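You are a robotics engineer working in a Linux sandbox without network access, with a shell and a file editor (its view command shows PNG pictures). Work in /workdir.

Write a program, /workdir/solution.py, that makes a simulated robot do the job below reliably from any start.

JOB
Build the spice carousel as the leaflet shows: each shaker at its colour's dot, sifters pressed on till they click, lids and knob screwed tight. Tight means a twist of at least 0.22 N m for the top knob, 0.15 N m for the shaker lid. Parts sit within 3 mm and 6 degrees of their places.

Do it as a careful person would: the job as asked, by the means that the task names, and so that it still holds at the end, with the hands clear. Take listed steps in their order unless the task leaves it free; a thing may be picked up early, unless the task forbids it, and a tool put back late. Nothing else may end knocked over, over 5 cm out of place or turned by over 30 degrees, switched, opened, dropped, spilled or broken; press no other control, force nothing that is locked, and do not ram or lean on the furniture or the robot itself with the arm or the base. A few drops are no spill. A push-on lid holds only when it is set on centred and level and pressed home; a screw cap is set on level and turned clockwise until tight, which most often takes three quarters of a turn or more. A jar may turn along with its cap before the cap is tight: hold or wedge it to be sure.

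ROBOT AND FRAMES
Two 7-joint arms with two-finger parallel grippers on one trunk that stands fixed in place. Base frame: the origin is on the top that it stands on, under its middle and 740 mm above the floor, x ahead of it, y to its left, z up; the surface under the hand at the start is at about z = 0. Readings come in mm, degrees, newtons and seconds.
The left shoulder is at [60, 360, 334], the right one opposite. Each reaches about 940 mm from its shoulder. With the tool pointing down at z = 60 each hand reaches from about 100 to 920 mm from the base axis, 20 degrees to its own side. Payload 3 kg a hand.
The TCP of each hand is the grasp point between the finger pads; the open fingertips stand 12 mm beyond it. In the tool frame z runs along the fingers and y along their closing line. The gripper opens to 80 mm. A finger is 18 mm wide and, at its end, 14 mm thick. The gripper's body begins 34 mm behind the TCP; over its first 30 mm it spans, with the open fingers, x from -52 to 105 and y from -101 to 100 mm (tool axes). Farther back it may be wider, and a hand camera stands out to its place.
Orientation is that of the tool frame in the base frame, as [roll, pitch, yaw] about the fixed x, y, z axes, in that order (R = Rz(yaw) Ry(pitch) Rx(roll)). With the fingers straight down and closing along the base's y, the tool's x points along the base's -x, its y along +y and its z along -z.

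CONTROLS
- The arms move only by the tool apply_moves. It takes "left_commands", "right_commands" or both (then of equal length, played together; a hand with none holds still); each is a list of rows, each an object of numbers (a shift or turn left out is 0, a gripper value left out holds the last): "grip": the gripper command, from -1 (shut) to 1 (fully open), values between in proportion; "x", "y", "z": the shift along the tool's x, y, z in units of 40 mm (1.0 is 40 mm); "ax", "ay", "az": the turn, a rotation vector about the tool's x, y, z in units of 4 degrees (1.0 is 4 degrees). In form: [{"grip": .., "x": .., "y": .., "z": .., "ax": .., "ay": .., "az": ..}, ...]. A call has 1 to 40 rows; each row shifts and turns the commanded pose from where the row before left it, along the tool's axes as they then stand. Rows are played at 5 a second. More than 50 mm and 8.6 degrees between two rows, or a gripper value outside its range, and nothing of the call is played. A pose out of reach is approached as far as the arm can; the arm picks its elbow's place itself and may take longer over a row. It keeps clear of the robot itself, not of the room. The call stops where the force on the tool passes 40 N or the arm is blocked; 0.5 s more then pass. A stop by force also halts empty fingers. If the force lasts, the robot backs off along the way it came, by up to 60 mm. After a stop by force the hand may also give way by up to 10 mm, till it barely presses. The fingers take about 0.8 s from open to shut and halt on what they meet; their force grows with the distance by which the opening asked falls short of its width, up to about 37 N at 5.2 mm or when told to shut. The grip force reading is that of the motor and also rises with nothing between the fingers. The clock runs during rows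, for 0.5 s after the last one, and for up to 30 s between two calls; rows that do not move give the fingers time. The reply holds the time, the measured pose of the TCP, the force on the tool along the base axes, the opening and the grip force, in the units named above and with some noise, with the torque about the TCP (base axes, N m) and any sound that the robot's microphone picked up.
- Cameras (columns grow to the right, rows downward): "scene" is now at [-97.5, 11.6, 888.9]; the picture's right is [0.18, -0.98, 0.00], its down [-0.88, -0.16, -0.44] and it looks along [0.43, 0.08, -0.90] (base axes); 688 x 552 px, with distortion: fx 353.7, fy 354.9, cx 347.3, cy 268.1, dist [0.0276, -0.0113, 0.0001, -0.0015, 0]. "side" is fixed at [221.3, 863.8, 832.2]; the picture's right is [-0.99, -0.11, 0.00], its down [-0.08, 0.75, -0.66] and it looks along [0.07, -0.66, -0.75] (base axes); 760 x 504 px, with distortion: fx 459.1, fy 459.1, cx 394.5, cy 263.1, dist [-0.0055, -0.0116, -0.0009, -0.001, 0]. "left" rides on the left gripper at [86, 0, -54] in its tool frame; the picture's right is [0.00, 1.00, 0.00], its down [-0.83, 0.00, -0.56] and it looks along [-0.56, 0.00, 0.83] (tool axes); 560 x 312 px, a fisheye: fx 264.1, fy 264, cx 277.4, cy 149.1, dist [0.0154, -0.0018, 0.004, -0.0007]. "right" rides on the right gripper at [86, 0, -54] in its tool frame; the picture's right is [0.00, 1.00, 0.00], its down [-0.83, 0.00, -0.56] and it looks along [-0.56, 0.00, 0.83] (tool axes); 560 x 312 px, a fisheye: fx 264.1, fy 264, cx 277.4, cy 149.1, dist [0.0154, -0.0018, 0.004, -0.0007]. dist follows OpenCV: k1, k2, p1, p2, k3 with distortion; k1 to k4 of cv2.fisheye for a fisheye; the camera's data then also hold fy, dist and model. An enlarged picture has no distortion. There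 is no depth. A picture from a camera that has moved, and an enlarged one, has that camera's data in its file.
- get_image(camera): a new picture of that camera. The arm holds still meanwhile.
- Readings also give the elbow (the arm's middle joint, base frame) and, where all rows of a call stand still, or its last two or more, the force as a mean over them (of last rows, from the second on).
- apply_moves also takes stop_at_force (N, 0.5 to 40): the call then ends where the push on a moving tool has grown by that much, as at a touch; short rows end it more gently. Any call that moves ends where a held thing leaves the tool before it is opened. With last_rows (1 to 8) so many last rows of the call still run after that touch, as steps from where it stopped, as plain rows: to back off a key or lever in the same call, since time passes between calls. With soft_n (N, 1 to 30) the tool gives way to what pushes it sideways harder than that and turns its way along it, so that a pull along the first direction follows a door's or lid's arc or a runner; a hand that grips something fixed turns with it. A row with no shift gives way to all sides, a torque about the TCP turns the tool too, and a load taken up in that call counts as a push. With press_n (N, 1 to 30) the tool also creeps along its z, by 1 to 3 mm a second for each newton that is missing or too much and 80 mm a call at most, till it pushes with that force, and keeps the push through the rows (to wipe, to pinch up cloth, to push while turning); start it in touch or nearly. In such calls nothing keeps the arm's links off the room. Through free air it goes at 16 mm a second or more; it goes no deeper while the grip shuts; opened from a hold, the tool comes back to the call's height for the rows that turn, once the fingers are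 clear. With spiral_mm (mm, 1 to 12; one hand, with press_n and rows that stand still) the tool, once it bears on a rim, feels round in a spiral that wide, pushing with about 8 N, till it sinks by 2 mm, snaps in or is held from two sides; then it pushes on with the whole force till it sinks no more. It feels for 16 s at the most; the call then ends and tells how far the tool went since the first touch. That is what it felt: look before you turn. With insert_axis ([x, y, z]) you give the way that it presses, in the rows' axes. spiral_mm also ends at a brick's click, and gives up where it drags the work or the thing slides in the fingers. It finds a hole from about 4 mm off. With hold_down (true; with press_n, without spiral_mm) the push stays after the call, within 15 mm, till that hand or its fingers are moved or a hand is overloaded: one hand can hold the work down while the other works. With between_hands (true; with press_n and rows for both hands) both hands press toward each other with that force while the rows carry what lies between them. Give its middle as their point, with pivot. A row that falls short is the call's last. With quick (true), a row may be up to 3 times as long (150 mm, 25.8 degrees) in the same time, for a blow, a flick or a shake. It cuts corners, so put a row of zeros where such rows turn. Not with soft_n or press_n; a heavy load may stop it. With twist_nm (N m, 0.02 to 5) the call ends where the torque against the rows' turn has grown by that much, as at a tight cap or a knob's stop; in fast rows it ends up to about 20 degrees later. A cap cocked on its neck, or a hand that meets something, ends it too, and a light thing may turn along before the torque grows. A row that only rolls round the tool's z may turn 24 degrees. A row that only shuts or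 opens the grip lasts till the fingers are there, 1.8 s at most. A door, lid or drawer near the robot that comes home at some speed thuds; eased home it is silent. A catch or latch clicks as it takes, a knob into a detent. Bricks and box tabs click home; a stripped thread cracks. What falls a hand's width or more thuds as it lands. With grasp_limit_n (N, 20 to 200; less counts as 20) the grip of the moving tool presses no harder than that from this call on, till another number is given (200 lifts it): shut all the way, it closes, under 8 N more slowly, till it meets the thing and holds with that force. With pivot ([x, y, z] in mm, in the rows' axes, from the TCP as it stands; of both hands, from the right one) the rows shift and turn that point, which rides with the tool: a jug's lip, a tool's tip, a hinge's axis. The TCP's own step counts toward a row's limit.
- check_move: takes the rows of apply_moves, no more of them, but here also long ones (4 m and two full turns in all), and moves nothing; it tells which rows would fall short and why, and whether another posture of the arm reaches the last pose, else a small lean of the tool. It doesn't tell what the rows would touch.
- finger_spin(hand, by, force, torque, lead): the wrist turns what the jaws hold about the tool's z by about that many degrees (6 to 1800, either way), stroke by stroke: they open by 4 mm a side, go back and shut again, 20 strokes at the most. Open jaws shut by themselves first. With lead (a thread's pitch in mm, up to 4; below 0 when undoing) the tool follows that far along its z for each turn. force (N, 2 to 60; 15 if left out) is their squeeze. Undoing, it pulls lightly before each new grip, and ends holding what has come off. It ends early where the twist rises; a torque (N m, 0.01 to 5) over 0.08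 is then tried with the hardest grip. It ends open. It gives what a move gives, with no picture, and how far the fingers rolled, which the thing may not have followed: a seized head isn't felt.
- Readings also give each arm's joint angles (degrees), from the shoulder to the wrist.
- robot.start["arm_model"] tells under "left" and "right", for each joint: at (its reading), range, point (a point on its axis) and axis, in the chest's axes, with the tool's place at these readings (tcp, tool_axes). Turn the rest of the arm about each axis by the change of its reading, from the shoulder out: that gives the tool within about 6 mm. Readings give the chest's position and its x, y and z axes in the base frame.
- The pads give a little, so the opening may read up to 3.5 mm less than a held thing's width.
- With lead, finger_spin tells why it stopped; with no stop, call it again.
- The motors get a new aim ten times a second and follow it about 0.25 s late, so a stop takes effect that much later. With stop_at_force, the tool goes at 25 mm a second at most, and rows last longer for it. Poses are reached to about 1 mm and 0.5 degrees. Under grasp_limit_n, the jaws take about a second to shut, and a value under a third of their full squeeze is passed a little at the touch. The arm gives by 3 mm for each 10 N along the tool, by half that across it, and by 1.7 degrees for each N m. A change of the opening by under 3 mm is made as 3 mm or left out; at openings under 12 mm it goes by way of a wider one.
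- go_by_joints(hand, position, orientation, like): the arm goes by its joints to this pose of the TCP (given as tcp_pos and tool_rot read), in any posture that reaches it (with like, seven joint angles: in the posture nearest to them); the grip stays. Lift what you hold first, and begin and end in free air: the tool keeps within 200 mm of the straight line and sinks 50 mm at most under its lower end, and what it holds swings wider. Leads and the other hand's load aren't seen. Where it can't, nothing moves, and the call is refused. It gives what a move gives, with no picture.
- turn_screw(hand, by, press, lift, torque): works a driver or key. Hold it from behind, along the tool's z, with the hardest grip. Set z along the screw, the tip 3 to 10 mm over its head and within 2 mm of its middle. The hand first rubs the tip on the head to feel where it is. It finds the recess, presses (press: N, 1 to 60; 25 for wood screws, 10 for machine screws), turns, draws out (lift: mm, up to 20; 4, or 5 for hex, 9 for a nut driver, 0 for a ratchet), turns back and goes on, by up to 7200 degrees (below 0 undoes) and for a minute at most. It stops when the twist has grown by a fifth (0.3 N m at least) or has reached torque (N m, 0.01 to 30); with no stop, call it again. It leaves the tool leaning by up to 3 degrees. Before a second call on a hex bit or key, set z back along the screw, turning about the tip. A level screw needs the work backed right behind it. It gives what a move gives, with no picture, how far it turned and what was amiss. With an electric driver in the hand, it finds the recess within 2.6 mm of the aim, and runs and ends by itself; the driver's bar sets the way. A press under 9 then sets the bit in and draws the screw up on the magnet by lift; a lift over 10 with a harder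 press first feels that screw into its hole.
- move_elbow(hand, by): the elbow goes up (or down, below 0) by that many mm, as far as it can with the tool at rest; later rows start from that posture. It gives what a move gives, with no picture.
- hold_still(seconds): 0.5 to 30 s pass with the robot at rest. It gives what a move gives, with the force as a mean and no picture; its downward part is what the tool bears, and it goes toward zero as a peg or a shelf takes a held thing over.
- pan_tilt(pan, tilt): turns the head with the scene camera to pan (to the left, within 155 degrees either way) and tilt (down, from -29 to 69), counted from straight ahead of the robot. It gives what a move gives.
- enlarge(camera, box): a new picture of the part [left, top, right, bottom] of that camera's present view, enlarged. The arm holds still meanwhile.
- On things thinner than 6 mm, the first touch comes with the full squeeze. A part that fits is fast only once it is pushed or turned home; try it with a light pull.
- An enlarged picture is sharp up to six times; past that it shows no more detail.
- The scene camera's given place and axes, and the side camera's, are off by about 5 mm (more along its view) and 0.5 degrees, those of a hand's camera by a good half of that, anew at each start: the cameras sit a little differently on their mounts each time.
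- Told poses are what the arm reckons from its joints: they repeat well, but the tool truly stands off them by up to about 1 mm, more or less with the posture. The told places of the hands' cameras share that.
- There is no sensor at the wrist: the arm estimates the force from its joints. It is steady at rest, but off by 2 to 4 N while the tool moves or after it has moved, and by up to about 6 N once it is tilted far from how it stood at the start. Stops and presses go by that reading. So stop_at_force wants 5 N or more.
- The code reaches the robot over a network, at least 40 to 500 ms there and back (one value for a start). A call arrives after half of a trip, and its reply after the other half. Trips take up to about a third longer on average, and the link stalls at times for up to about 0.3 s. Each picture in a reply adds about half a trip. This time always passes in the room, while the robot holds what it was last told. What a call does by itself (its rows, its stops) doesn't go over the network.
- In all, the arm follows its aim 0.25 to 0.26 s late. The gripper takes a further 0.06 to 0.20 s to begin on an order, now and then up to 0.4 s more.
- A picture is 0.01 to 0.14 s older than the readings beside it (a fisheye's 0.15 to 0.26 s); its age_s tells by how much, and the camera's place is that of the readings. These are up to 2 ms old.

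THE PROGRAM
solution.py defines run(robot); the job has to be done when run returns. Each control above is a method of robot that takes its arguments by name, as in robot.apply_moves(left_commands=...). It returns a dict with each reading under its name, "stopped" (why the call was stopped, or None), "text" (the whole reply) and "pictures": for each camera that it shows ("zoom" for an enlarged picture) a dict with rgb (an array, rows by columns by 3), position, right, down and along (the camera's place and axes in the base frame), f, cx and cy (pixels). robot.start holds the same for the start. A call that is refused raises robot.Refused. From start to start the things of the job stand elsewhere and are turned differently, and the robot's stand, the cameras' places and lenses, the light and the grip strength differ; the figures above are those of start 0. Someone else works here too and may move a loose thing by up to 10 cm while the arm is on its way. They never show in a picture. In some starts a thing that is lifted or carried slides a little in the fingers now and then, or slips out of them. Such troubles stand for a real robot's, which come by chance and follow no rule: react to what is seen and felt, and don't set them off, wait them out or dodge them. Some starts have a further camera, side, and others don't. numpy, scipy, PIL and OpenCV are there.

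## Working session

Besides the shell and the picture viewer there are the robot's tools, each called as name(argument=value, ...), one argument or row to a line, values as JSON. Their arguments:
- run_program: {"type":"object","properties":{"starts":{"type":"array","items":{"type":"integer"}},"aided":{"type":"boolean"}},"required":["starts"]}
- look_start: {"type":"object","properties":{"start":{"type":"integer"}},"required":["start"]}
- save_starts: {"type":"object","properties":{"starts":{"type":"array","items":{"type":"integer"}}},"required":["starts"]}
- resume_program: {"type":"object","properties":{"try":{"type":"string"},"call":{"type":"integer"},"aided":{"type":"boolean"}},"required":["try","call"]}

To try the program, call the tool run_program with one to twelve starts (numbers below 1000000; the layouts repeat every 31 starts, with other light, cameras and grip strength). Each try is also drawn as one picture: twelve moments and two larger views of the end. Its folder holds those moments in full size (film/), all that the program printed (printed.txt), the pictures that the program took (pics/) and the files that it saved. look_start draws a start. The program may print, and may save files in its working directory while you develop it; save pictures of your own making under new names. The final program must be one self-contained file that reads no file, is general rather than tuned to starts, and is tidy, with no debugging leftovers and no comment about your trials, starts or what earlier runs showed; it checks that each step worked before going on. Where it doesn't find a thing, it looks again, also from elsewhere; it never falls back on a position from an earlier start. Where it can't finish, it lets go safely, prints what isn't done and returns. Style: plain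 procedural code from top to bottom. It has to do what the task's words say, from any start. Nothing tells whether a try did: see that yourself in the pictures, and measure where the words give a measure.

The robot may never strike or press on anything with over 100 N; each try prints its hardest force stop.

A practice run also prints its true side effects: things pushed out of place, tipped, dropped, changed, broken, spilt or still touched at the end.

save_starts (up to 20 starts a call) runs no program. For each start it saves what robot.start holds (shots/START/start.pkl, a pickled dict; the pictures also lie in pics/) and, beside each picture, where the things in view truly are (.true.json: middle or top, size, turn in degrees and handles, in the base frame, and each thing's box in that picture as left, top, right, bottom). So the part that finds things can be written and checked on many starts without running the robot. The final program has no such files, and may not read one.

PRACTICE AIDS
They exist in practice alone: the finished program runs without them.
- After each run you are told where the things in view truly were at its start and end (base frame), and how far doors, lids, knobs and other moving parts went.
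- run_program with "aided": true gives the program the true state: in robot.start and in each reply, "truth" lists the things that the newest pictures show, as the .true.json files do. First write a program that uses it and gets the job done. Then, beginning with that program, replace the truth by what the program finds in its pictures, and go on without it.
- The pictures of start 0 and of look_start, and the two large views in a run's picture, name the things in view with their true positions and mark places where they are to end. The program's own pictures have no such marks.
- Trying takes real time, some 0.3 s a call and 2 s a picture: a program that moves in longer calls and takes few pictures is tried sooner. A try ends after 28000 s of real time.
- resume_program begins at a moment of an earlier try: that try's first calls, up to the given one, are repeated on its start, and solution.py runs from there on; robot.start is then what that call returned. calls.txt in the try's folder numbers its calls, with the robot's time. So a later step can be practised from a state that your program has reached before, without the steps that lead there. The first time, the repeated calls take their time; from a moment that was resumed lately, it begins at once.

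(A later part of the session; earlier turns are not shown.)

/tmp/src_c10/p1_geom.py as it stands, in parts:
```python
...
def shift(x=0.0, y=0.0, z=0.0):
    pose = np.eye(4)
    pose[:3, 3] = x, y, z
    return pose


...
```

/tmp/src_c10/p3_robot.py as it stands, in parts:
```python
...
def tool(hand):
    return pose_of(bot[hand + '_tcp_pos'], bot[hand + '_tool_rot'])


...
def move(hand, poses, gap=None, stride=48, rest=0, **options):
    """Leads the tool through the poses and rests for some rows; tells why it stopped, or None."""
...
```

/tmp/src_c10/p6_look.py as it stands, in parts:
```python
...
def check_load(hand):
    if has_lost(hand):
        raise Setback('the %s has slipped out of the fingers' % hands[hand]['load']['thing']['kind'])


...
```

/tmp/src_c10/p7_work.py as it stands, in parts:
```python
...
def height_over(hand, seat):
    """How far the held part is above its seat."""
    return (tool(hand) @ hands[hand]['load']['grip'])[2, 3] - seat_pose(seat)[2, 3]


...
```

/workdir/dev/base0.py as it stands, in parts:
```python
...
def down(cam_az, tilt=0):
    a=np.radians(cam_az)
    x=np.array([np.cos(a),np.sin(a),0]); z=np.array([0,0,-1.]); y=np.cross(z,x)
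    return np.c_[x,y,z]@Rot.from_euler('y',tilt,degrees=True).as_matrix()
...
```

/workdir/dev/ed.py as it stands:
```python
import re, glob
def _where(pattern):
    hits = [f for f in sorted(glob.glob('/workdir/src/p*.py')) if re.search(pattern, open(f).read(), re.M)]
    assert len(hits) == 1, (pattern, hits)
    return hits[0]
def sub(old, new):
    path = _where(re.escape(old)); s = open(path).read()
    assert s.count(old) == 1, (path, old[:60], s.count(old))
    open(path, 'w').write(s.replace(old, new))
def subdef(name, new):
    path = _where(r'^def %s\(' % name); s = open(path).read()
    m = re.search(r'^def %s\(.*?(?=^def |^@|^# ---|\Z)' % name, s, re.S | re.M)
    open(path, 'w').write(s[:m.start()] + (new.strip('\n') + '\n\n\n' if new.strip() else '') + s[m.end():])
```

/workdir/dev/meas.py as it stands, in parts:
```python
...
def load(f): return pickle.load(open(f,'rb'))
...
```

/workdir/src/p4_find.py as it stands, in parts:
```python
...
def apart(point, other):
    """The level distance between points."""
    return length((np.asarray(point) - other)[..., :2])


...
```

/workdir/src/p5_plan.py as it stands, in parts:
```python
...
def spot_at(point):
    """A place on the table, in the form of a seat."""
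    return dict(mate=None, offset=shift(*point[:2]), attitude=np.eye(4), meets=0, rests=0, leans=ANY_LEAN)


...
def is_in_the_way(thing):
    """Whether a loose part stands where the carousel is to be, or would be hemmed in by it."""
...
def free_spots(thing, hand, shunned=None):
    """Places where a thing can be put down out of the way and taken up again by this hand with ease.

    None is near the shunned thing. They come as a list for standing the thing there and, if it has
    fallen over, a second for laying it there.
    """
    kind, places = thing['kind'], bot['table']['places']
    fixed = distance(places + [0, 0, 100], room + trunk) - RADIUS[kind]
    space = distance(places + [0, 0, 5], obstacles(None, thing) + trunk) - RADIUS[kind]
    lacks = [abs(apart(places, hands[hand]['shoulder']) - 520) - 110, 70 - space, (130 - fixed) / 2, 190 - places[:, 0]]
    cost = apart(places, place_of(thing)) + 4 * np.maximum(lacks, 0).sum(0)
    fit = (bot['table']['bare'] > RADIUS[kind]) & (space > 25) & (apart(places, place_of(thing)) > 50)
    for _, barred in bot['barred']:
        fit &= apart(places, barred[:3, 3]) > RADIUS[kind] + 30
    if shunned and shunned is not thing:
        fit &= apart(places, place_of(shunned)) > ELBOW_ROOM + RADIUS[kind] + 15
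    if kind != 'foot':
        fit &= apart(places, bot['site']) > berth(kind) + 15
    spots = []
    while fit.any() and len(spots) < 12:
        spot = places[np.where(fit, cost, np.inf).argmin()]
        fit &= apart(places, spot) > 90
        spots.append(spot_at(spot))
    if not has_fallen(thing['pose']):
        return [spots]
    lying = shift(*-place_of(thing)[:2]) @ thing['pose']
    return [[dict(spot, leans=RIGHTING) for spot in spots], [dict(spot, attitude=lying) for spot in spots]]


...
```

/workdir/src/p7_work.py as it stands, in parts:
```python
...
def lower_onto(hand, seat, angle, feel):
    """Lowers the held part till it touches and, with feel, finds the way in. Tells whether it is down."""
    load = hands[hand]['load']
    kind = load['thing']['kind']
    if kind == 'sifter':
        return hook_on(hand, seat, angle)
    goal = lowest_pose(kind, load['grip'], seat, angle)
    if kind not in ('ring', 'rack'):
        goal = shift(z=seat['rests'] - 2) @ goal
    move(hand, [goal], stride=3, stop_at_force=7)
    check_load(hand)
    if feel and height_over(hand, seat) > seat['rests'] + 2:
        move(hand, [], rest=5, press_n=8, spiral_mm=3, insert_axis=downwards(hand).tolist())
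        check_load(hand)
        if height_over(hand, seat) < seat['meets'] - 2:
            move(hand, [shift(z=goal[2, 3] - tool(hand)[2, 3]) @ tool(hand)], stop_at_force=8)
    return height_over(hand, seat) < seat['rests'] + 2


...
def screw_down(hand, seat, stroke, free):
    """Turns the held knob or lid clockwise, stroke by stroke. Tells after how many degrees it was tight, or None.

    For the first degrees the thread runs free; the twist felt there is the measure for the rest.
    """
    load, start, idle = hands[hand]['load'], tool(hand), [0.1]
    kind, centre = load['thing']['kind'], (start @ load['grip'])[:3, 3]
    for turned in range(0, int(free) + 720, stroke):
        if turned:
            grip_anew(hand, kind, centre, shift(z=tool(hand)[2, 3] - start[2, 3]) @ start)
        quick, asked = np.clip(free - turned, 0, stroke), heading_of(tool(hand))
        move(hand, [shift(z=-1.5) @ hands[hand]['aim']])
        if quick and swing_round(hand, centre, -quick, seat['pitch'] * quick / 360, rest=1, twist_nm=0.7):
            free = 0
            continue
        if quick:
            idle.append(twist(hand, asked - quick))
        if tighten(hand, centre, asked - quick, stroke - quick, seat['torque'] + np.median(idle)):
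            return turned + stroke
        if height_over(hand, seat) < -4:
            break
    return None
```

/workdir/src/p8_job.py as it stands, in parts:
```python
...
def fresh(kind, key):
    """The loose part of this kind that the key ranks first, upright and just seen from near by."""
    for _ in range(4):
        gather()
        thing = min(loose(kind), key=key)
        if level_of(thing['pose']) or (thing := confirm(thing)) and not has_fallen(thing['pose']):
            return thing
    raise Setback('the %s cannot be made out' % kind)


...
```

```bash
cd /workdir && n=$(grep -n "missed the lid" runs/035_start14/log.txt | head -1 | cut -d: -f1) && sed -n "$((n-6)),$((n+12))p" runs/035_start14/log.txt | cut -c1-200; sed -n '160,164p' runs/035_start14/calls.txt | cut -c1-250; n=$(grep -n "slipped" runs/035_start4/log.txt | head -1 | cut -d: -f1) && sed -n "$((n-4)),$((n+16))p" runs/035_start4/log.txt | cut -c1-200
```

```text
 320.6 c154  take_in -> e041 foot(290,196) ring(453,148) sifter(114,121) knob(355,314) lid(181,40) sleeve(466,311) | 20 loose
 336.9 c157  take_in -> e042 foot(288,195) ring(452,147) sifter(204,-67) sifter(221,-178) sifter(114,121) lid(321,-59) lid(181,40) | 20 loose
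 336.9 c157  set_aside lid (181.1 39.8 1.0 y0.0 t0.0)
 336.9 c157   plan_carry -> lid [181.1  39.8   1. ] ('right', '(181.1 39.8 22.0 h-10.0 l-0.0)', '(580.0 -240.0 0.0 y0.0 t0.0)')
 336.9 c157   take right lid
 348.9 c160    locate -> e043 lid (181.1 40.7 -0.5 y0.0 t0.0) was (181.1 39.8 1.0 y0.0 t0.0) w 0.79
 355.1 c162    !! take Setback('the fingers have missed the lid')
 355.1 c162  recover 
 364.9 c168  lose_sight_of lid [181.1  40.7  -0. ]
 364.9 c168  take_in -> e044 foot(290,196) ring(453,148) sifter(114,121) knob(355,313) lid(236,35) sleeve(465,311) | 20 loose
 377.1 c171  take_in -> e045 foot(289,195) sifter(205,-67) sifter(114,121) lid(321,-59) lid(237,34) | 20 loose
 377.1 c171  set_aside lid (237.1 34.3 1.3 y0.0 t0.0)
 377.1 c171   plan_carry -> lid [237.1  34.3   1.3] ('right', '(237.1 34.3 22.0 h250.0 l-0.0)', '(180.0 40.0 0.0 y0.0 t0.0)')
 377.1 c171   take right lid
 387.4 c174    locate -> e046 lid (236.4 35.5 -1.0 y0.0 t0.0) was (237.1 34.3 1.3 y0.0 t0.0) w 0.79
 393.7 c177    fit_in_hand -> e047 lid reach 3 shift [-0.8  0.   0.8] turn [ 0.  -0.6  0. ] w 0.69
 393.7 c177   take -> (236.2 35.2 22.4 h250.0 l0.0) F[0.6, -0.4, 0.7] M[-0.02, -0.04, -0.18] gap 42.7
 396.1 c178   put_down right [180.  40.]
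 405.4 c182    fit_in_hand -> e048 lid reach 2 shift [-0.1  0.   0.2] turn [-0.  -0.1  0. ] w 0.75
160 349.3 s enlarge
161 353.4 s apply_moves
162 355.1 s apply_moves
163 356.5 s apply_moves
164 357.9 s apply_moves
 968.6 c507   fit_in_hand -> e120 shaker reach 3 shift [-0.9 -0.2  0.1] turn [ 0.  -0.9 -0.1] w 0.66
 968.6 c507  take -> (594.4 -330.6 78.3 h204.7 l12.0) F[1.5, -1.7, 0.4] M[0.16, -0.11, 0.29] gap 34.6
 968.6 c507  bring right
 970.5 c508     . row 5 (right hand): the held thing left the tool  (582.5 -336.4 146.6 h204.7 l12.0) F [3.1, -1.2, -0.2] M [0.14, 0.3, -0.13] gap 0.0
 970.5 c508   !! bring Setback('the shaker has slipped out of the fingers')
 970.5 c508  recover 
 970.5 c508   lose_sight_of shaker [ 582.4 -336.3   68.3]
 972.8 c510  find_carousel 
 977.0 c513   locate -> e121 rack (376.4 128.0 22.5 y-5.9 t0.0) was (377.1 128.3 23.3 y-6.0 t0.0) w 0.81
 977.0 c513  next_part =========== shaker
 981.2 c516   scan_fallen ['shaker'] [('shaker', array([ 502., -312.,   28.]), 156, 588)]
 981.2 c516   take_in -> e122 lid(422,-424) shaker(502,-312) | 11 loose
 991.3 c519   scan_fallen ['shaker'] [('shaker', array([ 500., -311.,   26.]), 156, 591)]
 991.3 c519   take_in -> e123 lid(422,-423) lid(356,-252) lid(368,-181) shaker(500,-311) | 11 loose
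 991.3 c519   set_aside shaker (537.6 -327.7 25.1 y-114.6 t88.3)
 991.3 c519    plan_carry -> shaker [ 499.9 -310.5   26.3] ('right', '(466.2 -295.2 27.4 h-24.4 l-45.0)', '(520.0 -360.0 0.0 y0.0 t0.0)')
 991.3 c519    take right shaker
1008.2 c524     locate -> e124 shaker (537.2 -329.5 20.7 y-115.3 t88.4) was (537.6 -327.7 25.1 y-114.6 t88.3) w 0.62
1013.7 c527     fit_in_hand -> e125 shaker reach 3 shift [ 0.1 -0.2  0.3] turn [0.  0.9 0. ] w 0.53
1013.7 c527    take -> (466.1 -295.5 27.3 h-24.4 l-44.8) F[1.8, -0.2, 1.2] M[0.1, 0.09, -0.05] gap 34.8
1015.4 c528    put_down right [ 520. -360.]
```

```bash
cd /workdir && grep -H "slipped out" runs/*/printed.txt | sed 's#runs/##; s#/printed.txt:# #' | cut -c1-120; echo; grep -H "left the tool" runs/*/log.txt | sed 's#runs/##; s#/log.txt:# #' | cut -c1-150
```

```text
017_start4 313 s: the sleeve has slipped out of the fingers
017_start4 723 s: the shaker has slipped out of the fingers
023_start0 442 s: the ring has slipped out of the fingers
024_start34     raise Setback('the %s has slipped out of the fingers' % hands[hand]['load']['thing']['kind'])
024_start34 <run_path>.Setback: the sifter has slipped out of the fingers
025_start3     raise Setback('the %s has slipped out of the fingers' % hands[hand]['load']['thing']['kind'])
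025_start3 <run_path>.Setback: the sifter has slipped out of the fingers
026_start13 222 s: the ring has slipped out of the fingers
026_start13 743 s: the knob has slipped out of the fingers
026_start13 816 s: the knob has slipped out of the fingers
026_start13 893 s: the knob has slipped out of the fingers
026_start3 269 s: the ring has slipped out of the fingers
026_start3 338 s: the rack has slipped out of the fingers
028_start13 274 s: the knob has slipped out of the fingers
028_start7 224 s: the sleeve has slipped out of the fingers
028_start9 875 s: the shaker has slipped out of the fingers
030_start9 876 s: the shaker has slipped out of the fingers
031_start0 959 s: the shaker has slipped out of the fingers
034_start7 254 s: the shaker has slipped out of the fingers
035_start4 970 s: the shaker has slipped out of the fingers

017_start4  313.4 c228      . ght hand): the held thing left the tool ['heard: thud', 'stopped (right hand): the held thing left the tool; the command
017_start4  723.3 c466      . row 3 (right hand): the held thing left the tool ['heard: thud'] (581.1 -333.6 222.3 h194.2 l12.0) F [1.9, -1.1, -0.1] M
023_start0  441.6 c294      . row 2 (right hand): the held thing left the tool ['heard: thud'] (176.7 153.0 119.4 h179.8 l-11.9) F [-1.7, -2.5, 1.4] M
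025_start3  404.6 c298    . row 5 (left hand): the held thing left the tool  (303.3 123.9 138.3 h51.4 l27.5) F [-0.5, 0.4, 1.2] M [0.09, -0.01, 0.0] g
026_start13  222.3 c150      . row 5 (right hand): the held thing left the tool  (197.3 239.9 81.7 h-49.8 l12.1) F [0.1, -1.0, -0.1] M [0.09, 0.02, 0.
026_start13  892.9 c555      . row 2 (right hand): the held thing left the tool  (453.8 -126.8 125.9 h-49.8 l0.1) F [-1.0, 0.4, 0.1] M [-0.13, -0.06, 
026_start3  268.6 c204      . row 5 (right hand): the held thing left the tool  (187.2 164.8 82.9 h260.0 l-0.0) F [-2.3, -1.3, 0.3] M [0.26, -0.12, -0
026_start3  337.5 c261      . ft hand): the held thing left the tool ['stopped (left hand): the held thing left the tool; the commanded pose is now th
028_start13  274.5 c165    . row 4 (right hand): the held thing left the tool  (509.0 119.3 67.5 h190.3 l0.1) F [0.1, 0.2, -0.8] M [0.02, -0.04, 0.0] 
028_start7  223.7 c126    . row 5 (left hand): the held thing left the tool  (507.1 254.6 124.3 h170.1 l0.1) F [-1.1, -0.4, 0.2] M [0.26, -0.06, -0.07
028_start9  874.7 c440     . row 5 (right hand): the held thing left the tool  (445.2 -40.9 147.2 h210.6 l12.1) F [-1.2, -0.7, 0.1] M [0.12, -0.16, -0
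030_start9  876.0 c439     . row 5 (right hand): the held thing left the tool  (445.0 -40.5 147.0 h210.6 l12.0) F [-1.1, 0.4, 0.6] M [0.06, -0.19, -0.
031_start0  959.3 c503     . row 4 (right hand): the held thing left the tool ['heard: thud'] (504.9 -307.4 255.9 h200.7 l12.2) F [-0.9, -1.5, -0.4] M
034_start7  253.5 c124     . row 5 (right hand): the held thing left the tool  (496.0 96.5 132.3 h210.5 l-0.2) F [2.2, -0.6, -1.5] M [0.12, 0.27, 0.2]
035_start4  970.5 c508     . row 5 (right hand): the held thing left the tool  (582.5 -336.4 146.6 h204.7 l12.0) F [3.1, -1.2, -0.2] M [0.14, 0.3, -0.
```

```bash
cd /workdir && python3 - <<'F'
exec(open('/workdir/dev/ed.py').read())
sub("""    move(hand, [goal], stride=3, stop_at_force=7)
    check_load(hand)
    if feel and""","""    for _ in range(4):
        before = height_over(hand, seat)
        move(hand, [goal], stride=3, stop_at_force=7)
        check_load(hand)
        if not seat['rests'] + 2 < height_over(hand, seat) < before - 0.5:
            break
    if feel and""")
sub('''"""Lowers the held part till it touches and, with feel, finds the way in. Tells whether it is down."""''',
    '''"""Lowers the held part till it sinks no more and, with feel, finds the way in. Tells whether it is down."""''')
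sub("""        if height_over(hand, seat) < -4:
            break
""","""        if height_over(hand, seat) < -4 or apart((tool(hand) @ load['grip'])[:3, 3], centre) > 3.2:
            break
""")
sub("""    For the first degrees the thread runs free; the twist felt there is the measure for the rest.
""","""    For the first degrees the thread runs free; the twist felt there is the measure for the rest.
    It gives up where the part sinks too far or pulls the hand off the axis.
""")
sub("""        spots.append(spot_at(spot))
""","""        if kind == 'foot' or not is_in_the_way(dict(thing, pose=shift(*spot))):
            spots.append(spot_at(spot))
""")
F
cat dev/fake.py | head -70
```

```text
#!/usr/bin/env python3
"""fake.py STATE_START SEED...: runs the planner on a kinematic stand-in for the robot"""
import sys, copy, os, io, contextlib
exec(open('/workdir/dev/off.py').read())
class Refused(Exception): pass
W = dict(truth=[], log=[], calls=0)
def setpose(h, T, joints):
    bot[h + '_tcp_pos'] = T[:3, 3].tolist(); bot[h + '_tool_rot'] = Rotation.from_matrix(T[:3, :3]).as_euler('xyz', degrees=True).tolist()
    bot[h + '_joint angles'] = joints.tolist()
def call(control, **k):
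    W['calls'] += 1; bot['time_s'] += 1; bot['stopped'] = None
    if control == 'go_by_joints':
        setpose(k['hand'], pose_of(k['position'], k['orientation']), np.array(k['like']))
    if control == 'apply_moves':
        h = 'left' if 'left_commands' in k else 'right'; T = tool(h); j = joints_of(h)
        for r in k[h + '_commands']:
            T = T @ shift(*[40 * r.get(a, 0) for a in 'xyz']) @ turn(*[4 * r.get(a, 0) for a in ('ax', 'ay', 'az')])
            if 'grip' in r: bot[h + '_finger_gap'] = (r['grip'] + 1) * 40 or W.get('width', 0)
        j, spare = posture(h, T, j)
        if spare < -1: W['log'].append('LIMIT %s %s %.0f' % (h, T[:3, 3].round(), spare))
        setpose(h, T, j)
    return bot
def snap(hand, point, radius): return dict(point=np.array(point), radius=radius)
def scene_snap(point, radius): return dict(point=np.array(point), radius=radius)
def take_in(p):
    for t in W['truth']:
        if not t['fitted'] and apart(place_of(t), p['point']) < 200:
            t['seen'] = bot['time_s']
            if not any(t is o for o in things): things.append(t)
    bot['time_s'] += 0.1
def locate(hand, thing, reach, swing=0):
    bot['picture'] = None; W['last'] = thing
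    return thing['pose'].copy(), 0.8
def fit_in_hand(picture, kind, pose, reach): return pose, 0.8
def snap_load(*a): return None
def read_label(*a): return W['last']['name']
def read_dots(*a): return dict(zip(DOTS, range(5)))
def clicked(): return True
def look_at_seats(*a): pass
def screw_down(hand, seat, stroke, free): W["strokes"].append(int(stroke)); return 9999
_put = put_down
def put_down(hand, spot):
    t = hands[hand]['load']['thing']; W['moves'].append('%s%s>%s' % (t['kind'], place_of(t)[:2].astype(int), seat_pose(spot)[:2, 3].astype(int))); _put(hand, spot)
_take = take
def take(hand, thing, grasp):
    W['width'] = width_in(thing['kind'], inverse(grasp) @ thing['pose'])
    if has_fallen(thing['pose']): W['moves'].append('LYING %s %s lean %.0f roll %.0f w %.0f' % (thing['kind'], hand, lean_of(grasp), np.degrees(np.arcsin(grasp[2, 1])), W['width']))
    _take(hand, thing, grasp)
_let = let_go
def let_go(hand, *a):
    if abs(lean_of(tool(hand))) > 35: W['moves'].append('DOWN lean %.0f J %s' % (lean_of(tool(hand)), joints_of(hand).round()))
    _let(hand, *a)
def topple(rng, kind):
    x = [t for t in loose(kind)][0]
    others = solids_of(t for t in things if t is not x) + room + trunk
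    for k in range(500):
        pose = lying_pose(kind, place_of(x) + rng.normal(0, 45, 3), rng.uniform(0, 360), rng.choice([0, 45]) * (kind == 'shaker'))
        if distance(carry(pose, part_points(kind)), others).min() > 2: x['pose'] = pose; return
def state(s):
    d = sorted(glob.glob('/workdir/runs/01[78]_start%d' % s))[-1]
    for f in sorted(glob.glob(d + '/state_c*.pkl')):
        st = pickle.load(open(f, 'rb'))
        if len(st[0]) >= 20 and st[3].get('site') is None and st[1]['right']['mount'].any(): best = st
    return best, d
def trial(s, seed):
    (t, h, r, b, _, start), d = state(s)
    class R: pass
    robot = R(); robot.start = start; robot.Refused = Refused
    set_up(robot); ov = load(d + '/e*_overview.pkl'); ov['camera'] = b['head_error'] @ ov['camera']; map_room(ov); map_clutter(ov, t); bot['stopped'] = None
    for hand in HANDS:
```

```bash
cd /workdir && export OMP_NUM_THREADS=1; (timeout 500 python3 dev/fake.py 2:1 6:2 | cut -c1-330) & (timeout 500 python3 dev/fake.py 3:1 7:3 | cut -c1-330) & wait; cd /workdir; dev/mk
```

```text
3 1 ok 71s site [380. 100.] moves 3 strokes [240, 100, 100, 70, 100, 50] {'no clear way for the left hand': 1} []
7 3 ok 91s site [380. 180.] moves 4 strokes [240, 100, 100, 100, 100, 30] {} []
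2 1 ok 191s site [320.  80.] moves 9 strokes [240, 100, 100, 100, 60, 40] {} []
6 2 ok 63s site [320.  80.] moves 5 strokes [240, 100, 100, 70, 60, 30] {} ['LIMIT right [340. 143. 193.] -1']
2207 lines
```

run_program(
  starts=[34,36,37,39,41,44],
)

```text
start 34: the program ran to its end; ended at 2325 s after 1174 calls; force stops 0; side effects: none; picture: runs/036_start34/film.png
truly, at the start (base frame, mm): carousel foot middle [356.0, 148.0, 79.0], turned 8.0 degrees; glide ring middle [161.0, 94.0, 5.0], turned -179.0 degrees; jar rack middle [256.0, 505.0, 31.0], turned 12.0 degrees; handle sleeve middle [227.0, 278.0, 30.0], turned 148.0 degrees; cumin shaker middle [488.0, -306.0, 42.0], turned 169.0 degrees; chilli shaker middle [460.0, -15.0, 42.0], turned -90.0 degrees; garlic shaker middle [441.0, -487.0, 42.0], turned 116.0 degrees; oregano shaker middle [476.0, -91.0, 42.0], turned -65.0 degrees; paprika shaker middle [520.0, -181.0, 42.0], turned -104.0 degrees; top knob middle [384.0, 263.0, 12.0], turned 154.0 degrees; sifter middle [249.0, -67.0, 5.0], turned -86.0 degrees; shaker lid middle [317.0, -30.0, 12.0], turned -121.0 degrees; sifter middle [116.0, -12.0, 5.0], turned -148.0 degrees; shaker lid middle [404.0, -162.0, 12.0], turned -97.0 degrees; sifter middle [163.0, -216.0, 5.0], turned 172.0 degrees; shaker lid middle [327.0, -109.0, 12.0], turned -126.0 degrees
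truly, at the end (base frame, mm): carousel foot middle [355.0, 148.0, 79.0], turned 6.0 degrees; glide ring middle [355.0, 147.0, 18.0], turned -179.0 degrees; jar rack middle [356.0, 147.0, 54.0], turned -134.0 degrees; handle sleeve middle [355.0, 148.0, 115.0], turned -61.0 degrees; cumin shaker middle [308.0, 194.0, 70.0], turned 134.0 degrees; chilli shaker middle [296.0, 116.0, 70.0], turned -64.0 degrees; garlic shaker middle [366.0, 82.0, 70.0], turned -81.0 degrees; oregano shaker middle [422.0, 138.0, 70.0], turned 80.0 degrees; paprika shaker middle [385.0, 206.0, 70.0], turned 63.0 degrees; top knob middle [355.0, 148.0, 157.0], turned 37.0 degrees; sifter middle [422.0, 138.0, 110.0], turned 143.0 degrees; shaker lid middle [422.0, 138.0, 106.0], turned -128.0 degrees; sifter middle [296.0, 116.0, 110.0], turned 118.0 degrees; shaker lid middle [296.0, 116.0, 106.0], turned 88.0 degrees; sifter middle [385.0, 206.0, 110.0], turned -158.0 degrees; shaker lid middle [385.0, 206.0, 105.0], turned 48.0 degrees
456 s: the sleeve has slipped out of the fingers
558 s: the sleeve has slipped out of the fingers

start 36: the program ran to its end; ended at 3062 s after 829 calls; force stops 0; side effects: none; picture: runs/036_start36/film.png
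truly, at the start (base frame, mm): carousel foot middle [226.0, 217.0, 79.0], turned -34.0 degrees; glide ring middle [449.0, 303.0, 5.0], turned -94.0 degrees; jar rack middle [208.0, 580.0, 31.0], turned 40.0 degrees; handle sleeve middle [354.0, 178.0, 30.0], turned -62.0 degrees; cumin shaker middle [493.0, -175.0, 42.0], turned -105.0 degrees; chilli shaker middle [392.0, 106.0, 42.0], turned -170.0 degrees; garlic shaker middle [442.0, -301.0, 42.0], turned 162.0 degrees; oregano shaker middle [430.0, 18.0, 42.0], turned 125.0 degrees; paprika shaker middle [429.0, -99.0, 42.0], turned 63.0 degrees; top knob middle [361.0, 389.0, 12.0], turned -87.0 degrees; sifter middle [174.0, 84.0, 5.0], turned 148.0 degrees; shaker lid middle [300.0, 43.0, 12.0], turned 30.0 degrees; sifter middle [123.0, 8.0, 5.0], turned -74.0 degrees; shaker lid middle [352.0, -59.0, 12.0], turned 81.0 degrees; sifter middle [274.0, -115.0, 5.0], turned -111.0 degrees; shaker lid middle [287.0, -45.0, 12.0], turned -91.0 degrees
truly, at the end (base frame, mm): carousel foot middle [340.0, 121.0, 79.0], turned -31.0 degrees; glide ring middle [341.0, 121.0, 18.0], turned 85.0 degrees; jar rack middle [340.0, 121.0, 54.0], turned -132.0 degrees; handle sleeve middle [340.0, 121.0, 115.0], turned -89.0 degrees; cumin shaker middle [496.0, -260.0, 22.0], turned 161.0 degrees; chilli shaker middle [283.0, 87.0, 70.0], turned -150.0 degrees; garlic shaker middle [442.0, -305.0, 42.0], turned 154.0 degrees; oregano shaker middle [620.0, -160.0, 42.0], turned 90.0 degrees; paprika shaker middle [367.0, 182.0, 70.0], turned -114.0 degrees; top knob middle [340.0, 121.0, 157.0], turned 138.0 degrees; sifter middle [340.0, -140.0, 5.0], turned 97.0 degrees; shaker lid middle [420.0, -180.0, 12.0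], turned -170.0 degrees; sifter middle [92.0, -61.0, 5.0], turned -74.0 degrees; shaker lid middle [352.0, -59.0, 12.0], turned 81.0 degrees; sifter middle [274.0, -115.0, 5.0], turned -111.0 degrees; shaker lid middle [287.0, -45.0, 12.0], turned -91.0 degrees
490 s: the sifter is no longer where it was
668 s: the ring has slipped out of the fingers
1216 s: the shaker has slipped out of the fingers
1771 s: a part that has fallen over cannot be stood up
2425 s: a part that has fallen over cannot be stood up
3039 s: a part that has fallen over cannot be stood up
not done: 3 x shaker
not done: 5 x sifter
not done: 5 x lid

start 37: the program ran to its end; ended at 3881 s after 1715 calls; force stops 1, the hardest at 40 N; side effects: none; picture: runs/036_start37/film.png
truly, at the start (base frame, mm): carousel foot middle [344.0, 182.0, 79.0], turned -5.0 degrees; glide ring middle [485.0, 219.0, 5.0], turned -90.0 degrees; jar rack middle [395.0, 552.0, 31.0], turned -137.0 degrees; handle sleeve middle [281.0, 317.0, 30.0], turned -159.0 degrees; cumin shaker middle [419.0, -244.0, 42.0], turned 154.0 degrees; chilli shaker middle [419.0, -44.0, 42.0], turned 152.0 degrees; garlic shaker middle [614.0, -161.0, 42.0], turned 66.0 degrees; oregano shaker middle [513.0, -50.0, 42.0], turned 81.0 degrees; paprika shaker middle [500.0, -229.0, 42.0], turned -28.0 degrees; top knob middle [505.0, 317.0, 12.0], turned -104.0 degrees; sifter middle [347.0, 64.0, 5.0], turned -166.0 degrees; shaker lid middle [438.0, 65.0, 12.0], turned 35.0 degrees; sifter middle [244.0, -66.0, 5.0], turned 165.0 degrees; shaker lid middle [411.0, -121.0, 12.0], turned -109.0 degrees; sifter middle [155.0, -63.0, 5.0], turned -120.0 degrees; shaker lid middle [334.0, -86.0, 12.0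], turned -80.0 degrees
truly, at the end (base frame, mm): carousel foot middle [361.0, 121.0, 79.0], turned -6.0 degrees; glide ring middle [361.0, 121.0, 18.0], turned -93.0 degrees; jar rack middle [361.0, 121.0, 54.0], turned 82.0 degrees; handle sleeve middle [360.0, 121.0, 115.0], turned -168.0 degrees; cumin shaker middle [427.0, 112.0, 70.0], turned -100.0 degrees; chilli shaker middle [391.0, 180.0, 70.0], turned -28.0 degrees; garlic shaker middle [314.0, 168.0, 70.0], turned -44.0 degrees; oregano shaker middle [303.0, 89.0, 70.0], turned 117.0 degrees; paprika shaker middle [373.0, 55.0, 70.0], turned 99.0 degrees; top knob middle [361.0, 121.0, 157.0], turned -33.0 degrees; sifter middle [391.0, 180.0, 110.0], turned 41.0 degrees; shaker lid middle [391.0, 180.0, 106.0], turned -3.0 degrees; sifter middle [427.0, 112.0, 110.0], turned 107.0 degrees; shaker lid middle [373.0, 55.0, 106.0], turned -165.0 degrees; sifter middle [373.0, 55.0, 110.0], turned -133.0 degrees; shaker lid middle [427.0, 112.0, 106.0], turned 21.0 degrees
525 s: the right arm finds no way
560 s: the right arm finds no way
1207 s: the sifter has slipped out of the fingers
2359 s: no way to bring the lid to its place
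2567 s: no way to bring the lid to its place
2785 s: no way to bring the lid to its place
2995 s: no way to bring the lid to its place
3215 s: no way to bring the lid to its place
3436 s: no way to bring the lid to its place
3653 s: no way to bring the lid to its place
3868 s: no way to bring the lid to its place
not done: 1 x lid

start 39: the program ran to its end; ended at 2269 s after 1241 calls; force stops 0; side effects: none; picture: runs/036_start39/film.png
truly, at the start (base frame, mm): carousel foot middle [276.0, 276.0, 79.0], turned 172.0 degrees; glide ring middle [428.0, 298.0, 5.0], turned -126.0 degrees; jar rack middle [372.0, 663.0, 31.0], turned 86.0 degrees; handle sleeve middle [407.0, 176.0, 30.0], turned 105.0 degrees; cumin shaker middle [442.0, -136.0, 42.0], turned 97.0 degrees; chilli shaker middle [477.0, 151.0, 42.0], turned 14.0 degrees; garlic shaker middle [484.0, -290.0, 42.0], turned -136.0 degrees; oregano shaker middle [451.0, 33.0, 42.0], turned -59.0 degrees; paprika shaker middle [512.0, -63.0, 42.0], turned -116.0 degrees; top knob middle [377.0, 473.0, 12.0], turned -110.0 degrees; sifter middle [93.0, 111.0, 5.0], turned -59.0 degrees; shaker lid middle [157.0, 161.0, 12.0], turned -5.0 degrees; sifter middle [204.0, 57.0, 5.0], turned -130.0 degrees; shaker lid middle [311.0, 113.0, 12.0], turned -60.0 degrees; sifter middle [174.0, -20.0, 5.0], turned -68.0 degrees; shaker lid middle [287.0, -29.0, 12.0], turned -32.0 degrees
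truly, at the end (base frame, mm): carousel foot middle [360.0, 20.0, 79.0], turned 171.0 degrees; glide ring middle [359.0, 20.0, 18.0], turned -127.0 degrees; jar rack middle [360.0, 20.0, 54.0], turned 149.0 degrees; handle sleeve middle [360.0, 20.0, 115.0], turned 93.0 degrees; cumin shaker middle [394.0, 77.0, 70.0], turned -32.0 degrees; chilli shaker middle [317.0, 71.0, 70.0], turned -50.0 degrees; garlic shaker middle [297.0, -5.0, 70.0], turned -157.0 degrees; oregano shaker middle [366.0, -46.0, 70.0], turned 5.0 degrees; paprika shaker middle [424.0, 4.0, 70.0], turned 76.0 degrees; top knob middle [360.0, 20.0, 157.0], turned 16.0 degrees; sifter middle [297.0, -5.0, 110.0], turned -163.0 degrees; shaker lid middle [317.0, 71.0, 106.0], turned 37.0 degrees; sifter middle [424.0, 4.0, 110.0], turned 73.0 degrees; shaker lid middle [366.0, -46.0, 106.0], turned 156.0 degrees; sifter middle [317.0, 71.0, 110.0], turned -34.0 degrees; shaker lid middle [297.0, -5.0, 106.0], turned -38.0 degrees

start 41: the program ran to its end; ended at 2192 s after 1115 calls; force stops 0; side effects: none; picture: runs/036_start41/film.png
truly, at the start (base frame, mm): carousel foot middle [285.0, 259.0, 79.0], turned 134.0 degrees; glide ring middle [276.0, 114.0, 5.0], turned 89.0 degrees; jar rack middle [316.0, 603.0, 31.0], turned -93.0 degrees; handle sleeve middle [99.0, 137.0, 30.0], turned -91.0 degrees; cumin shaker middle [517.0, -81.0, 42.0], turned -110.0 degrees; chilli shaker middle [401.0, 97.0, 42.0], turned -69.0 degrees; garlic shaker middle [538.0, -179.0, 42.0], turned 37.0 degrees; oregano shaker middle [442.0, 21.0, 42.0], turned -12.0 degrees; paprika shaker middle [428.0, -79.0, 42.0], turned 57.0 degrees; top knob middle [485.0, 367.0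, 12.0], turned 104.0 degrees; sifter middle [192.0, 115.0, 5.0], turned -119.0 degrees; shaker lid middle [363.0, 26.0, 12.0], turned -176.0 degrees; sifter middle [151.0, -20.0, 5.0], turned 60.0 degrees; shaker lid middle [357.0, -44.0, 12.0], turned -88.0 degrees; sifter middle [230.0, -24.0, 5.0], turned -118.0 degrees; shaker lid middle [340.0, -111.0, 12.0], turned -90.0 degrees
truly, at the end (base frame, mm): carousel foot middle [380.0, 181.0, 79.0], turned 132.0 degrees; glide ring middle [380.0, 181.0, 18.0], turned 87.0 degrees; jar rack middle [380.0, 181.0, 54.0], turned 11.0 degrees; handle sleeve middle [380.0, 182.0, 115.0], turned -98.0 degrees; cumin shaker middle [393.0, 116.0, 70.0], turned -80.0 degrees; chilli shaker middle [445.0, 173.0, 70.0], turned -8.0 degrees; garlic shaker middle [407.0, 241.0, 70.0], turned -115.0 degrees; oregano shaker middle [331.0, 227.0, 70.0], turned -44.0 degrees; paprika shaker middle [323.0, 149.0, 70.0], turned 29.0 degrees; top knob middle [380.0, 181.0, 157.0], turned 88.0 degrees; sifter middle [323.0, 149.0, 110.0], turned 68.0 degrees; shaker lid middle [445.0, 173.0, 106.0], turned 124.0 degrees; sifter middle [445.0, 173.0, 110.0], turned 48.0 degrees; shaker lid middle [407.0, 241.0, 105.0], turned -13.0 degrees; sifter middle [393.0, 116.0, 110.0], turned 141.0 degrees; shaker lid middle [323.0, 149.0, 106.0], turned 65.0 degrees

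start 44: the program ran to its end; ended at 1980 s after 1135 calls; force stops 0; side effects: none; picture: runs/036_start44/film.png
truly, at the start (base frame, mm): carousel foot middle [360.0, 204.0, 79.0], turned 142.0 degrees; glide ring middle [191.0, 250.0, 5.0], turned -134.0 degrees; jar rack middle [379.0, 521.0, 31.0], turned -132.0 degrees; handle sleeve middle [434.0, 74.0, 30.0], turned -8.0 degrees; cumin shaker middle [605.0, -166.0, 42.0], turned -161.0 degrees; chilli shaker middle [347.0, 68.0, 42.0], turned -107.0 degrees; garlic shaker middle [593.0, -248.0, 42.0], turned 73.0 degrees; oregano shaker middle [477.0, -37.0, 42.0], turned -96.0 degrees; paprika shaker middle [470.0, -197.0, 42.0], turned -60.0 degrees; top knob middle [510.0, 119.0, 12.0], turned -154.0 degrees; sifter middle [259.0, 14.0, 5.0], turned -48.0 degrees; shaker lid middle [340.0, -3.0, 12.0], turned -89.0 degrees; sifter middle [98.0, -6.0, 5.0], turned -108.0 degrees; shaker lid middle [288.0, -79.0, 12.0], turned -84.0 degrees; sifter middle [179.0, -153.0, 5.0], turned 131.0 degrees; shaker lid middle [382.0, -156.0, 12.0], turned -111.0 degrees
truly, at the end (base frame, mm): carousel foot middle [380.0, 161.0, 79.0], turned 139.0 degrees; glide ring middle [379.0, 161.0, 18.0], turned -138.0 degrees; jar rack middle [380.0, 161.0, 54.0], turned 21.0 degrees; handle sleeve middle [380.0, 161.0, 115.0], turned -25.0 degrees; cumin shaker middle [405.0, 100.0, 70.0], turned -70.0 degrees; chilli shaker middle [446.0, 165.0, 70.0], turned 92.0 degrees; garlic shaker middle [398.0, 225.0, 70.0], turned -106.0 degrees; oregano shaker middle [324.0, 197.0, 70.0], turned -124.0 degrees; paprika shaker middle [330.0, 120.0, 70.0], turned -52.0 degrees; top knob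 middle [380.0, 161.0, 157.0], turned 42.0 degrees; sifter middle [324.0, 197.0, 110.0], turned -101.0 degrees; shaker lid middle [446.0, 165.0, 106.0], turned -96.0 degrees; shaker lid middle [398.0, 225.0, 105.0], turned 111.0 degrees; sifter middle [405.0, 100.0, 110.0], turned 28.0 degrees; shaker lid middle [405.0, 100.0, 106.0], turned 134.0 degrees; sifter middle [398.0, 225.0, 110.0], turned -112.0 degrees
```

```bash
cd /workdir && n=$(grep -n "shaker has slipped" runs/036_start36/log.txt | head -1 | cut -d: -f1) && sed -n "$((n-5)),\$p" runs/036_start36/log.txt | grep -v "take_in\|fit_in_hand\|locate\|touch\|take ->" | cut -c1-170 | head -70
```

```text
1213.6 c538  bring right
1216.3 c539     . row 5 (right hand): the held thing left the tool  (481.1 -180.8 147.3 h205.5 l11.7) F [1.5, 0.7, 0.7] M [-0.01, 0.33, -0.06] gap 0.0
1216.3 c539   !! bring Setback('the shaker has slipped out of the fingers')
1216.3 c539  recover 
1216.3 c539   lose_sight_of shaker [ 481.  -181.    68.8]
1219.2 c541  find_carousel 
1223.6 c544  next_part =========== shaker
1230.3 c547   scan_fallen ['shaker'] [('shaker', array([ 497., -259.,   27.]), -110, 786)]
1246.0 c550   scan_fallen ['shaker'] []
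1263.0 c553   scan_fallen ['shaker'] []
1263.0 c553   lose_sight_of shaker [ 496.8 -259.3   27.1]
1283.5 c556   scan_fallen ['shaker'] []
1300.2 c559   scan_fallen ['shaker'] [('shaker', array([ 497., -260.,   23.]), -110, 889)]
1325.9 c562   scan_fallen ['shaker'] []
1341.3 c565   scan_fallen ['shaker'] []
1341.3 c565   lose_sight_of shaker [ 497.4 -260.4   23.5]
1361.7 c568   scan_fallen ['shaker'] [('shaker', array([579.,  -8.,  30.]), 177, 1050)]
1386.0 c573   scan_fallen ['shaker'] []
1395.7 c576   scan_fallen ['shaker'] []
1395.7 c576   lose_sight_of shaker [578.8  -7.8  29.6]
1405.3 c579   scan_fallen ['shaker'] []
1415.5 c582   scan_fallen ['shaker'] [('shaker', array([ 497., -260.,   24.]), -109, 917)]
1441.0 c585   scan_fallen ['shaker'] []
1457.9 c588   scan_fallen ['shaker'] []
1457.9 c588   lose_sight_of shaker [ 496.9 -259.9   23.5]
1478.5 c591   scan_fallen ['shaker'] []
1495.4 c594   scan_fallen ['shaker'] [('shaker', array([ 497., -260.,   23.]), -109, 882)]
1521.3 c597   scan_fallen ['shaker'] []
1538.0 c600   scan_fallen ['shaker'] []
1538.0 c600   lose_sight_of shaker [ 496.8 -260.1   23.2]
1558.4 c603   scan_fallen ['shaker'] []
1575.0 c606   scan_fallen ['shaker'] [('shaker', array([ 497., -261.,   24.]), -110, 893)]
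1599.5 c609   scan_fallen ['shaker'] []
1615.9 c612   scan_fallen ['shaker'] []
1615.9 c612   lose_sight_of shaker [ 497.2 -260.5   23.7]
1635.3 c615   scan_fallen ['shaker'] []
1651.7 c618   scan_fallen ['shaker'] [('shaker', array([ 497., -260.,   24.]), -109, 871)]
1676.5 c621   scan_fallen ['shaker'] []
1691.7 c624   scan_fallen ['shaker'] []
1691.7 c624   lose_sight_of shaker [ 497.  -260.1   23.5]
1712.0 c627   scan_fallen ['shaker'] []
1728.6 c630   scan_fallen ['shaker'] [('shaker', array([ 497., -260.,   24.]), -109, 879)]
1754.1 c633   scan_fallen ['shaker'] []
1771.0 c636   scan_fallen ['shaker'] []
1771.0 c636   lose_sight_of shaker [ 497.2 -260.2   23.6]
1771.0 c636   !! next_part Setback('a part that has fallen over cannot be stood up')
1771.0 c636  recover 
1771.0 c636  find_carousel 
1791.5 c639  next_part =========== shaker
1798.5 c642   scan_fallen ['shaker'] []
1815.0 c645   scan_fallen ['shaker'] [('shaker', array([ 497., -260.,   24.]), -110, 879)]
1840.3 c648   scan_fallen ['shaker'] []
1857.1 c651   scan_fallen ['shaker'] []
1857.1 c651   lose_sight_of shaker [ 497.1 -260.2   23.7]
1877.4 c654   scan_fallen ['shaker'] []
1894.0 c657   scan_fallen ['shaker'] [('shaker', array([ 497., -260.,   24.]), -109, 890)]
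1919.7 c660   scan_fallen ['shaker'] []
1936.8 c663   scan_fallen ['shaker'] []
1936.8 c663   lose_sight_of shaker [ 497.3 -260.4   23.6]
1956.9 c666   scan_fallen ['shaker'] []
1973.8 c669   scan_fallen ['shaker'] [('shaker', array([ 497., -260.,   24.]), -109, 876)]
1999.5 c672   scan_fallen ['shaker'] []
2016.6 c675   scan_fallen ['shaker'] []
2016.6 c675   lose_sight_of shaker [ 497.2 -260.2   23.6]
2037.2 c678   scan_fallen ['shaker'] []
2054.1 c681   scan_fallen ['shaker'] [('shaker', array([ 497., -260.,   23.]), -110, 878)]
2080.0 c684   scan_fallen ['shaker'] []
2097.0 c687   scan_fallen ['shaker'] []
2097.0 c687   lose_sight_of shaker [ 497.4 -260.3   23.5]
2117.8 c690   scan_fallen ['shaker'] []
```

```bash
cd /workdir && n=$(grep -n "no way to bring" runs/036_start37/log.txt | head -1 | cut -d: -f1) && sed -n "$((n-45)),$((n+8))p" runs/036_start37/log.txt | grep -v "take_in\|fit_in_hand\|touch\|take ->" | cut -c1-170; grep "bring ->" runs/036_start37/log.txt | tail -14 | cut -c1-200
```

```text
2167.1 c1026  twist -> 0.07 lag 0.1 Fz 3.4 (302.6 90.0 117.4 h242.3 l20.0)
2168.3 c1027  twist -> 0.05 lag 0.2 Fz 4.9 (302.2 89.6 117.5 h239.4 l20.4)
2169.4 c1028  twist -> 0.06 lag 0.1 Fz 8.4 (302.5 89.8 117.4 h236.3 l20.2)
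2170.6 c1029  twist -> 0.20 lag 0.4 Fz 12.2 (302.4 89.8 117.3 h233.6 l20.4)
2171.7 c1030  twist -> 0.22 lag 0.3 Fz 11.1 (302.6 90.0 117.3 h230.6 l20.2)
2172.8 c1031  twist -> 0.24 lag 0.3 Fz 11.6 (302.5 90.0 117.2 h227.6 l20.3)
2174.0 c1032  twist -> 0.23 lag 0.5 Fz 9.6 (302.5 90.1 117.2 h224.7 l20.2)
2175.1 c1033  twist -> 0.13 lag 0.2 Fz 11.5 (302.4 90.1 117.2 h221.4 l20.2)
2176.2 c1034  twist -> 0.38 lag 0.7 Fz 10.2 (302.4 89.9 117.1 h219.0 l20.2)
2177.4 c1035  twist -> 0.34 lag 0.7 Fz 11.6 (301.9 89.5 116.7 h216.0 l20.1)
2178.5 c1036  tighten -> True angle 75 limit 0.27 (301.8 89.5 116.7 h215.8 l20.1) F[-1.3, 2.1, 5.2] M[0.41, 0.04, 0.31] gap 42.5
2178.5 c1036  screw_down -> 600 (301.8 89.5 116.7 h215.8 l20.1) F[-1.3, 2.1, 5.2] M[0.41, 0.04, 0.31] gap 42.5
2183.5 c1040  locate -> e210 lid (301.5 88.7 93.0 y-153.0 t0.0) was (302.3 89.4 93.4 y-153.0 t0.0) w 0.69
2183.5 c1040  next_part =========== lid
2193.8 c1045   plan_carry -> lid [ 332.  -444.8    1.3] None
2193.8 c1045   set_aside lid (332.0 -444.8 1.3 y0.0 t0.0)
2193.8 c1045    plan_carry -> lid [ 332.  -444.8    1.3] ('right', '(332.0 -444.8 22.0 h180.0 l-25.0)', '(300.0 -220.0 0.0 y0.0 t0.0)')
2193.8 c1045    take right lid
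2207.9 c1048     locate -> e212 lid (332.5 -444.2 0.6 y0.0 t0.0) was (332.0 -444.8 1.3 y0.0 t0.0) w 0.73
2216.9 c1052    put_down right [ 300. -220.]
2241.6 c1064   plan_carry -> lid [ 300.9 -220.3    1. ] None
2241.6 c1064   set_aside lid (300.9 -220.3 1.0 y0.0 t0.0)
2241.6 c1064    plan_carry -> lid [ 300.9 -220.3    1. ] ('left', '(300.9 -220.3 22.0 h-40.0 l-12.0)', '(340.0 -180.0 0.0 y0.0 t0.0)')
2241.6 c1064    take left lid
2265.1 c1071     locate -> e216 lid (301.6 -220.7 0.4 y0.0 t0.0) was (300.9 -220.3 1.0 y0.0 t0.0) w 0.77
2274.6 c1075    put_down left [ 340. -180.]
2305.4 c1090   plan_carry -> lid [ 339.3 -180.1    1.2] None
2305.4 c1090   set_aside lid (339.3 -180.1 1.2 y0.0 t0.0)
2305.4 c1090    plan_carry -> lid [ 339.3 -180.1    1.2] ('left', '(339.3 -180.1 22.0 h-10.0 l-12.0)', '(300.0 -220.0 0.0 y0.0 t0.0)')
2305.4 c1090    take left lid
2330.9 c1097     locate -> e220 lid (339.8 -180.7 0.3 y0.0 t0.0) was (339.3 -180.1 1.2 y0.0 t0.0) w 0.78
2340.3 c1101    put_down left [ 300. -220.]
2358.8 c1109   !! next_part Setback('no way to bring the lid to its place')
2358.8 c1109  recover 
2362.5 c1111  find_carousel 
2376.9 c1118   locate -> e223 rack (360.3 120.3 22.6 y-8.4 t0.0) was (360.7 120.1 23.3 y-8.3 t0.0) w 0.75
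2376.9 c1118  next_part =========== lid
2383.2 c1121   plan_carry -> lid [ 298.9 -221.5    0.9] None
2383.2 c1121   set_aside lid (298.9 -221.5 0.9 y0.0 t0.0)
2383.2 c1121    plan_carry -> lid [ 298.9 -221.5    0.9] ('left', '(298.9 -221.5 22.0 h-40.0 l-12.0)', '(260.0 -180.0 0.0 y0.0 t0.0)')
 946.4 c417  bring -> stroke 0 over -0.2 off [0.2 0.7] (388.5 181.4 107.4 h29.1 l11.2) F[-0.8, -0.8, 3.9] M[0.07, 0.1, 0.03] gap 34.7 J [  54.   36.    4.   99.    4.   54. -155.]
 999.8 c445  bring -> stroke 0 over -0.5 off [0.1 0.9] (302.2 87.9 107.2 h250.3 l12.0) F[-0.4, -1.2, 2.2] M[0.12, -0.15, 0.07] gap 34.7 J [ 60.  15.   2. 143.   6.  10. -15.]
1050.6 c471  bring -> stroke 0 over -0.3 off [0.4 0.3] (426.5 113.1 106.8 h33.1 l11.9) F[0.3, -1.0, 3.4] M[0.02, 0.29, 0.24] gap 34.7 J [  49.   32.    2.  107.    3.   53. -163.]
1105.5 c497  bring -> stroke 0 over -0.6 off [ 0.3 -0. ] (373.8 54.7 107.6 h-38.8 l12.0) F[0.1, -0.8, 1.3] M[0.12, 0.0, 0.06] gap 34.7 J [  48.   18.    4.  133.   22.   31. -109.]
1165.9 c525  bring -> stroke 0 over -0.1 off [-0.   0.5] (310.7 166.0 107.0 h177.6 l12.0) F[-0.3, -1.2, 4.8] M[-0.02, 0.11, -0.01] gap 34.7 J [ 66.  24.  -1. 123. -22.  30.  87.]
1283.3 c579  bring -> stroke 0 over 4.0 off [ 0.7 -0. ] (389.6 180.8 124.4 h25.5 l12.1) F[-2.1, -0.8, 1.0] M[-0.03, -0.31, 0.2] gap 35.0 J [  25.   -1.    2.  155.   17.   34. -143.]
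1357.5 c619  bring -> stroke 0 over 2.9 off [-0.1  0.2] (428.0 113.2 123.3 h34.3 l11.4) F[-0.3, 0.6, 0.7] M[-0.01, -0.16, 0.05] gap 34.7 J [  45.    8.  -13.  144.   22.   35. -132.]
1425.5 c657  bring -> stroke 0 over 2.8 off [-0.3 -0. ] (373.7 54.3 123.4 h-38.3 l12.2) F[-0.7, 0.0, 1.0] M[-0.2, -0.22, 0.12] gap 35.0 J [  50.    9.   -6.  141.    4.   43. -177.]
1500.0 c696  bring -> stroke 0 over 3.8 off [-0.2  0.4] (302.3 86.8 125.9 h268.5 l28.8) F[0.0, -0.8, -1.2] M[-0.08, -0.18, 0.03] gap 34.7 J [  54.    5.    1.  146.  -21.   55. -201.]
1580.8 c738  bring -> stroke 0 over 2.8 off [-0.1  0.4] (311.3 167.4 124.0 h77.9 l27.7) F[0.9, -1.2, 1.5] M[0.19, 0.13, 0.05] gap 35.0 J [  64.   37.    3.   94.   -8.   76. -188.]
1665.1 c783  bring -> stroke 100 over 3.6 off [ 0.9 -0.6] (390.5 179.7 119.2 h115.1 l11.8) F[-2.9, 1.2, 5.6] M[-0.14, -0.12, 0.24] gap 42.8 J [ 36.  -2.  -3. 164.  36.  10. -67.]
1805.7 c854  bring -> stroke 100 over 4.6 off [0.1 0.2] (427.2 112.0 119.4 h42.7 l11.9) F[-2.0, 1.3, 0.6] M[-0.23, -0.22, 0.05] gap 42.5 J [  26.    8.    6.  146.   20.   32. -123.]
1951.1 c924  bring -> stroke 100 over 4.2 off [0.2 0. ] (373.4 54.8 119.4 h-29.6 l12.1) F[-1.5, 1.3, 2.0] M[-0.14, -0.02, 0.26] gap 42.5 J [  48.   17.    3.  132.   19.   35. -116.]
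2092.4 c992  bring -> stroke 100 over 4.6 off [-0.3 -0.6] (301.9 89.0 119.7 h267.3 l19.9) F[-1.4, -0.2, 1.7] M[0.07, -0.04, 0.08] gap 42.8 J [ 50.  14.  16. 144.  40.   6. -63.]
```

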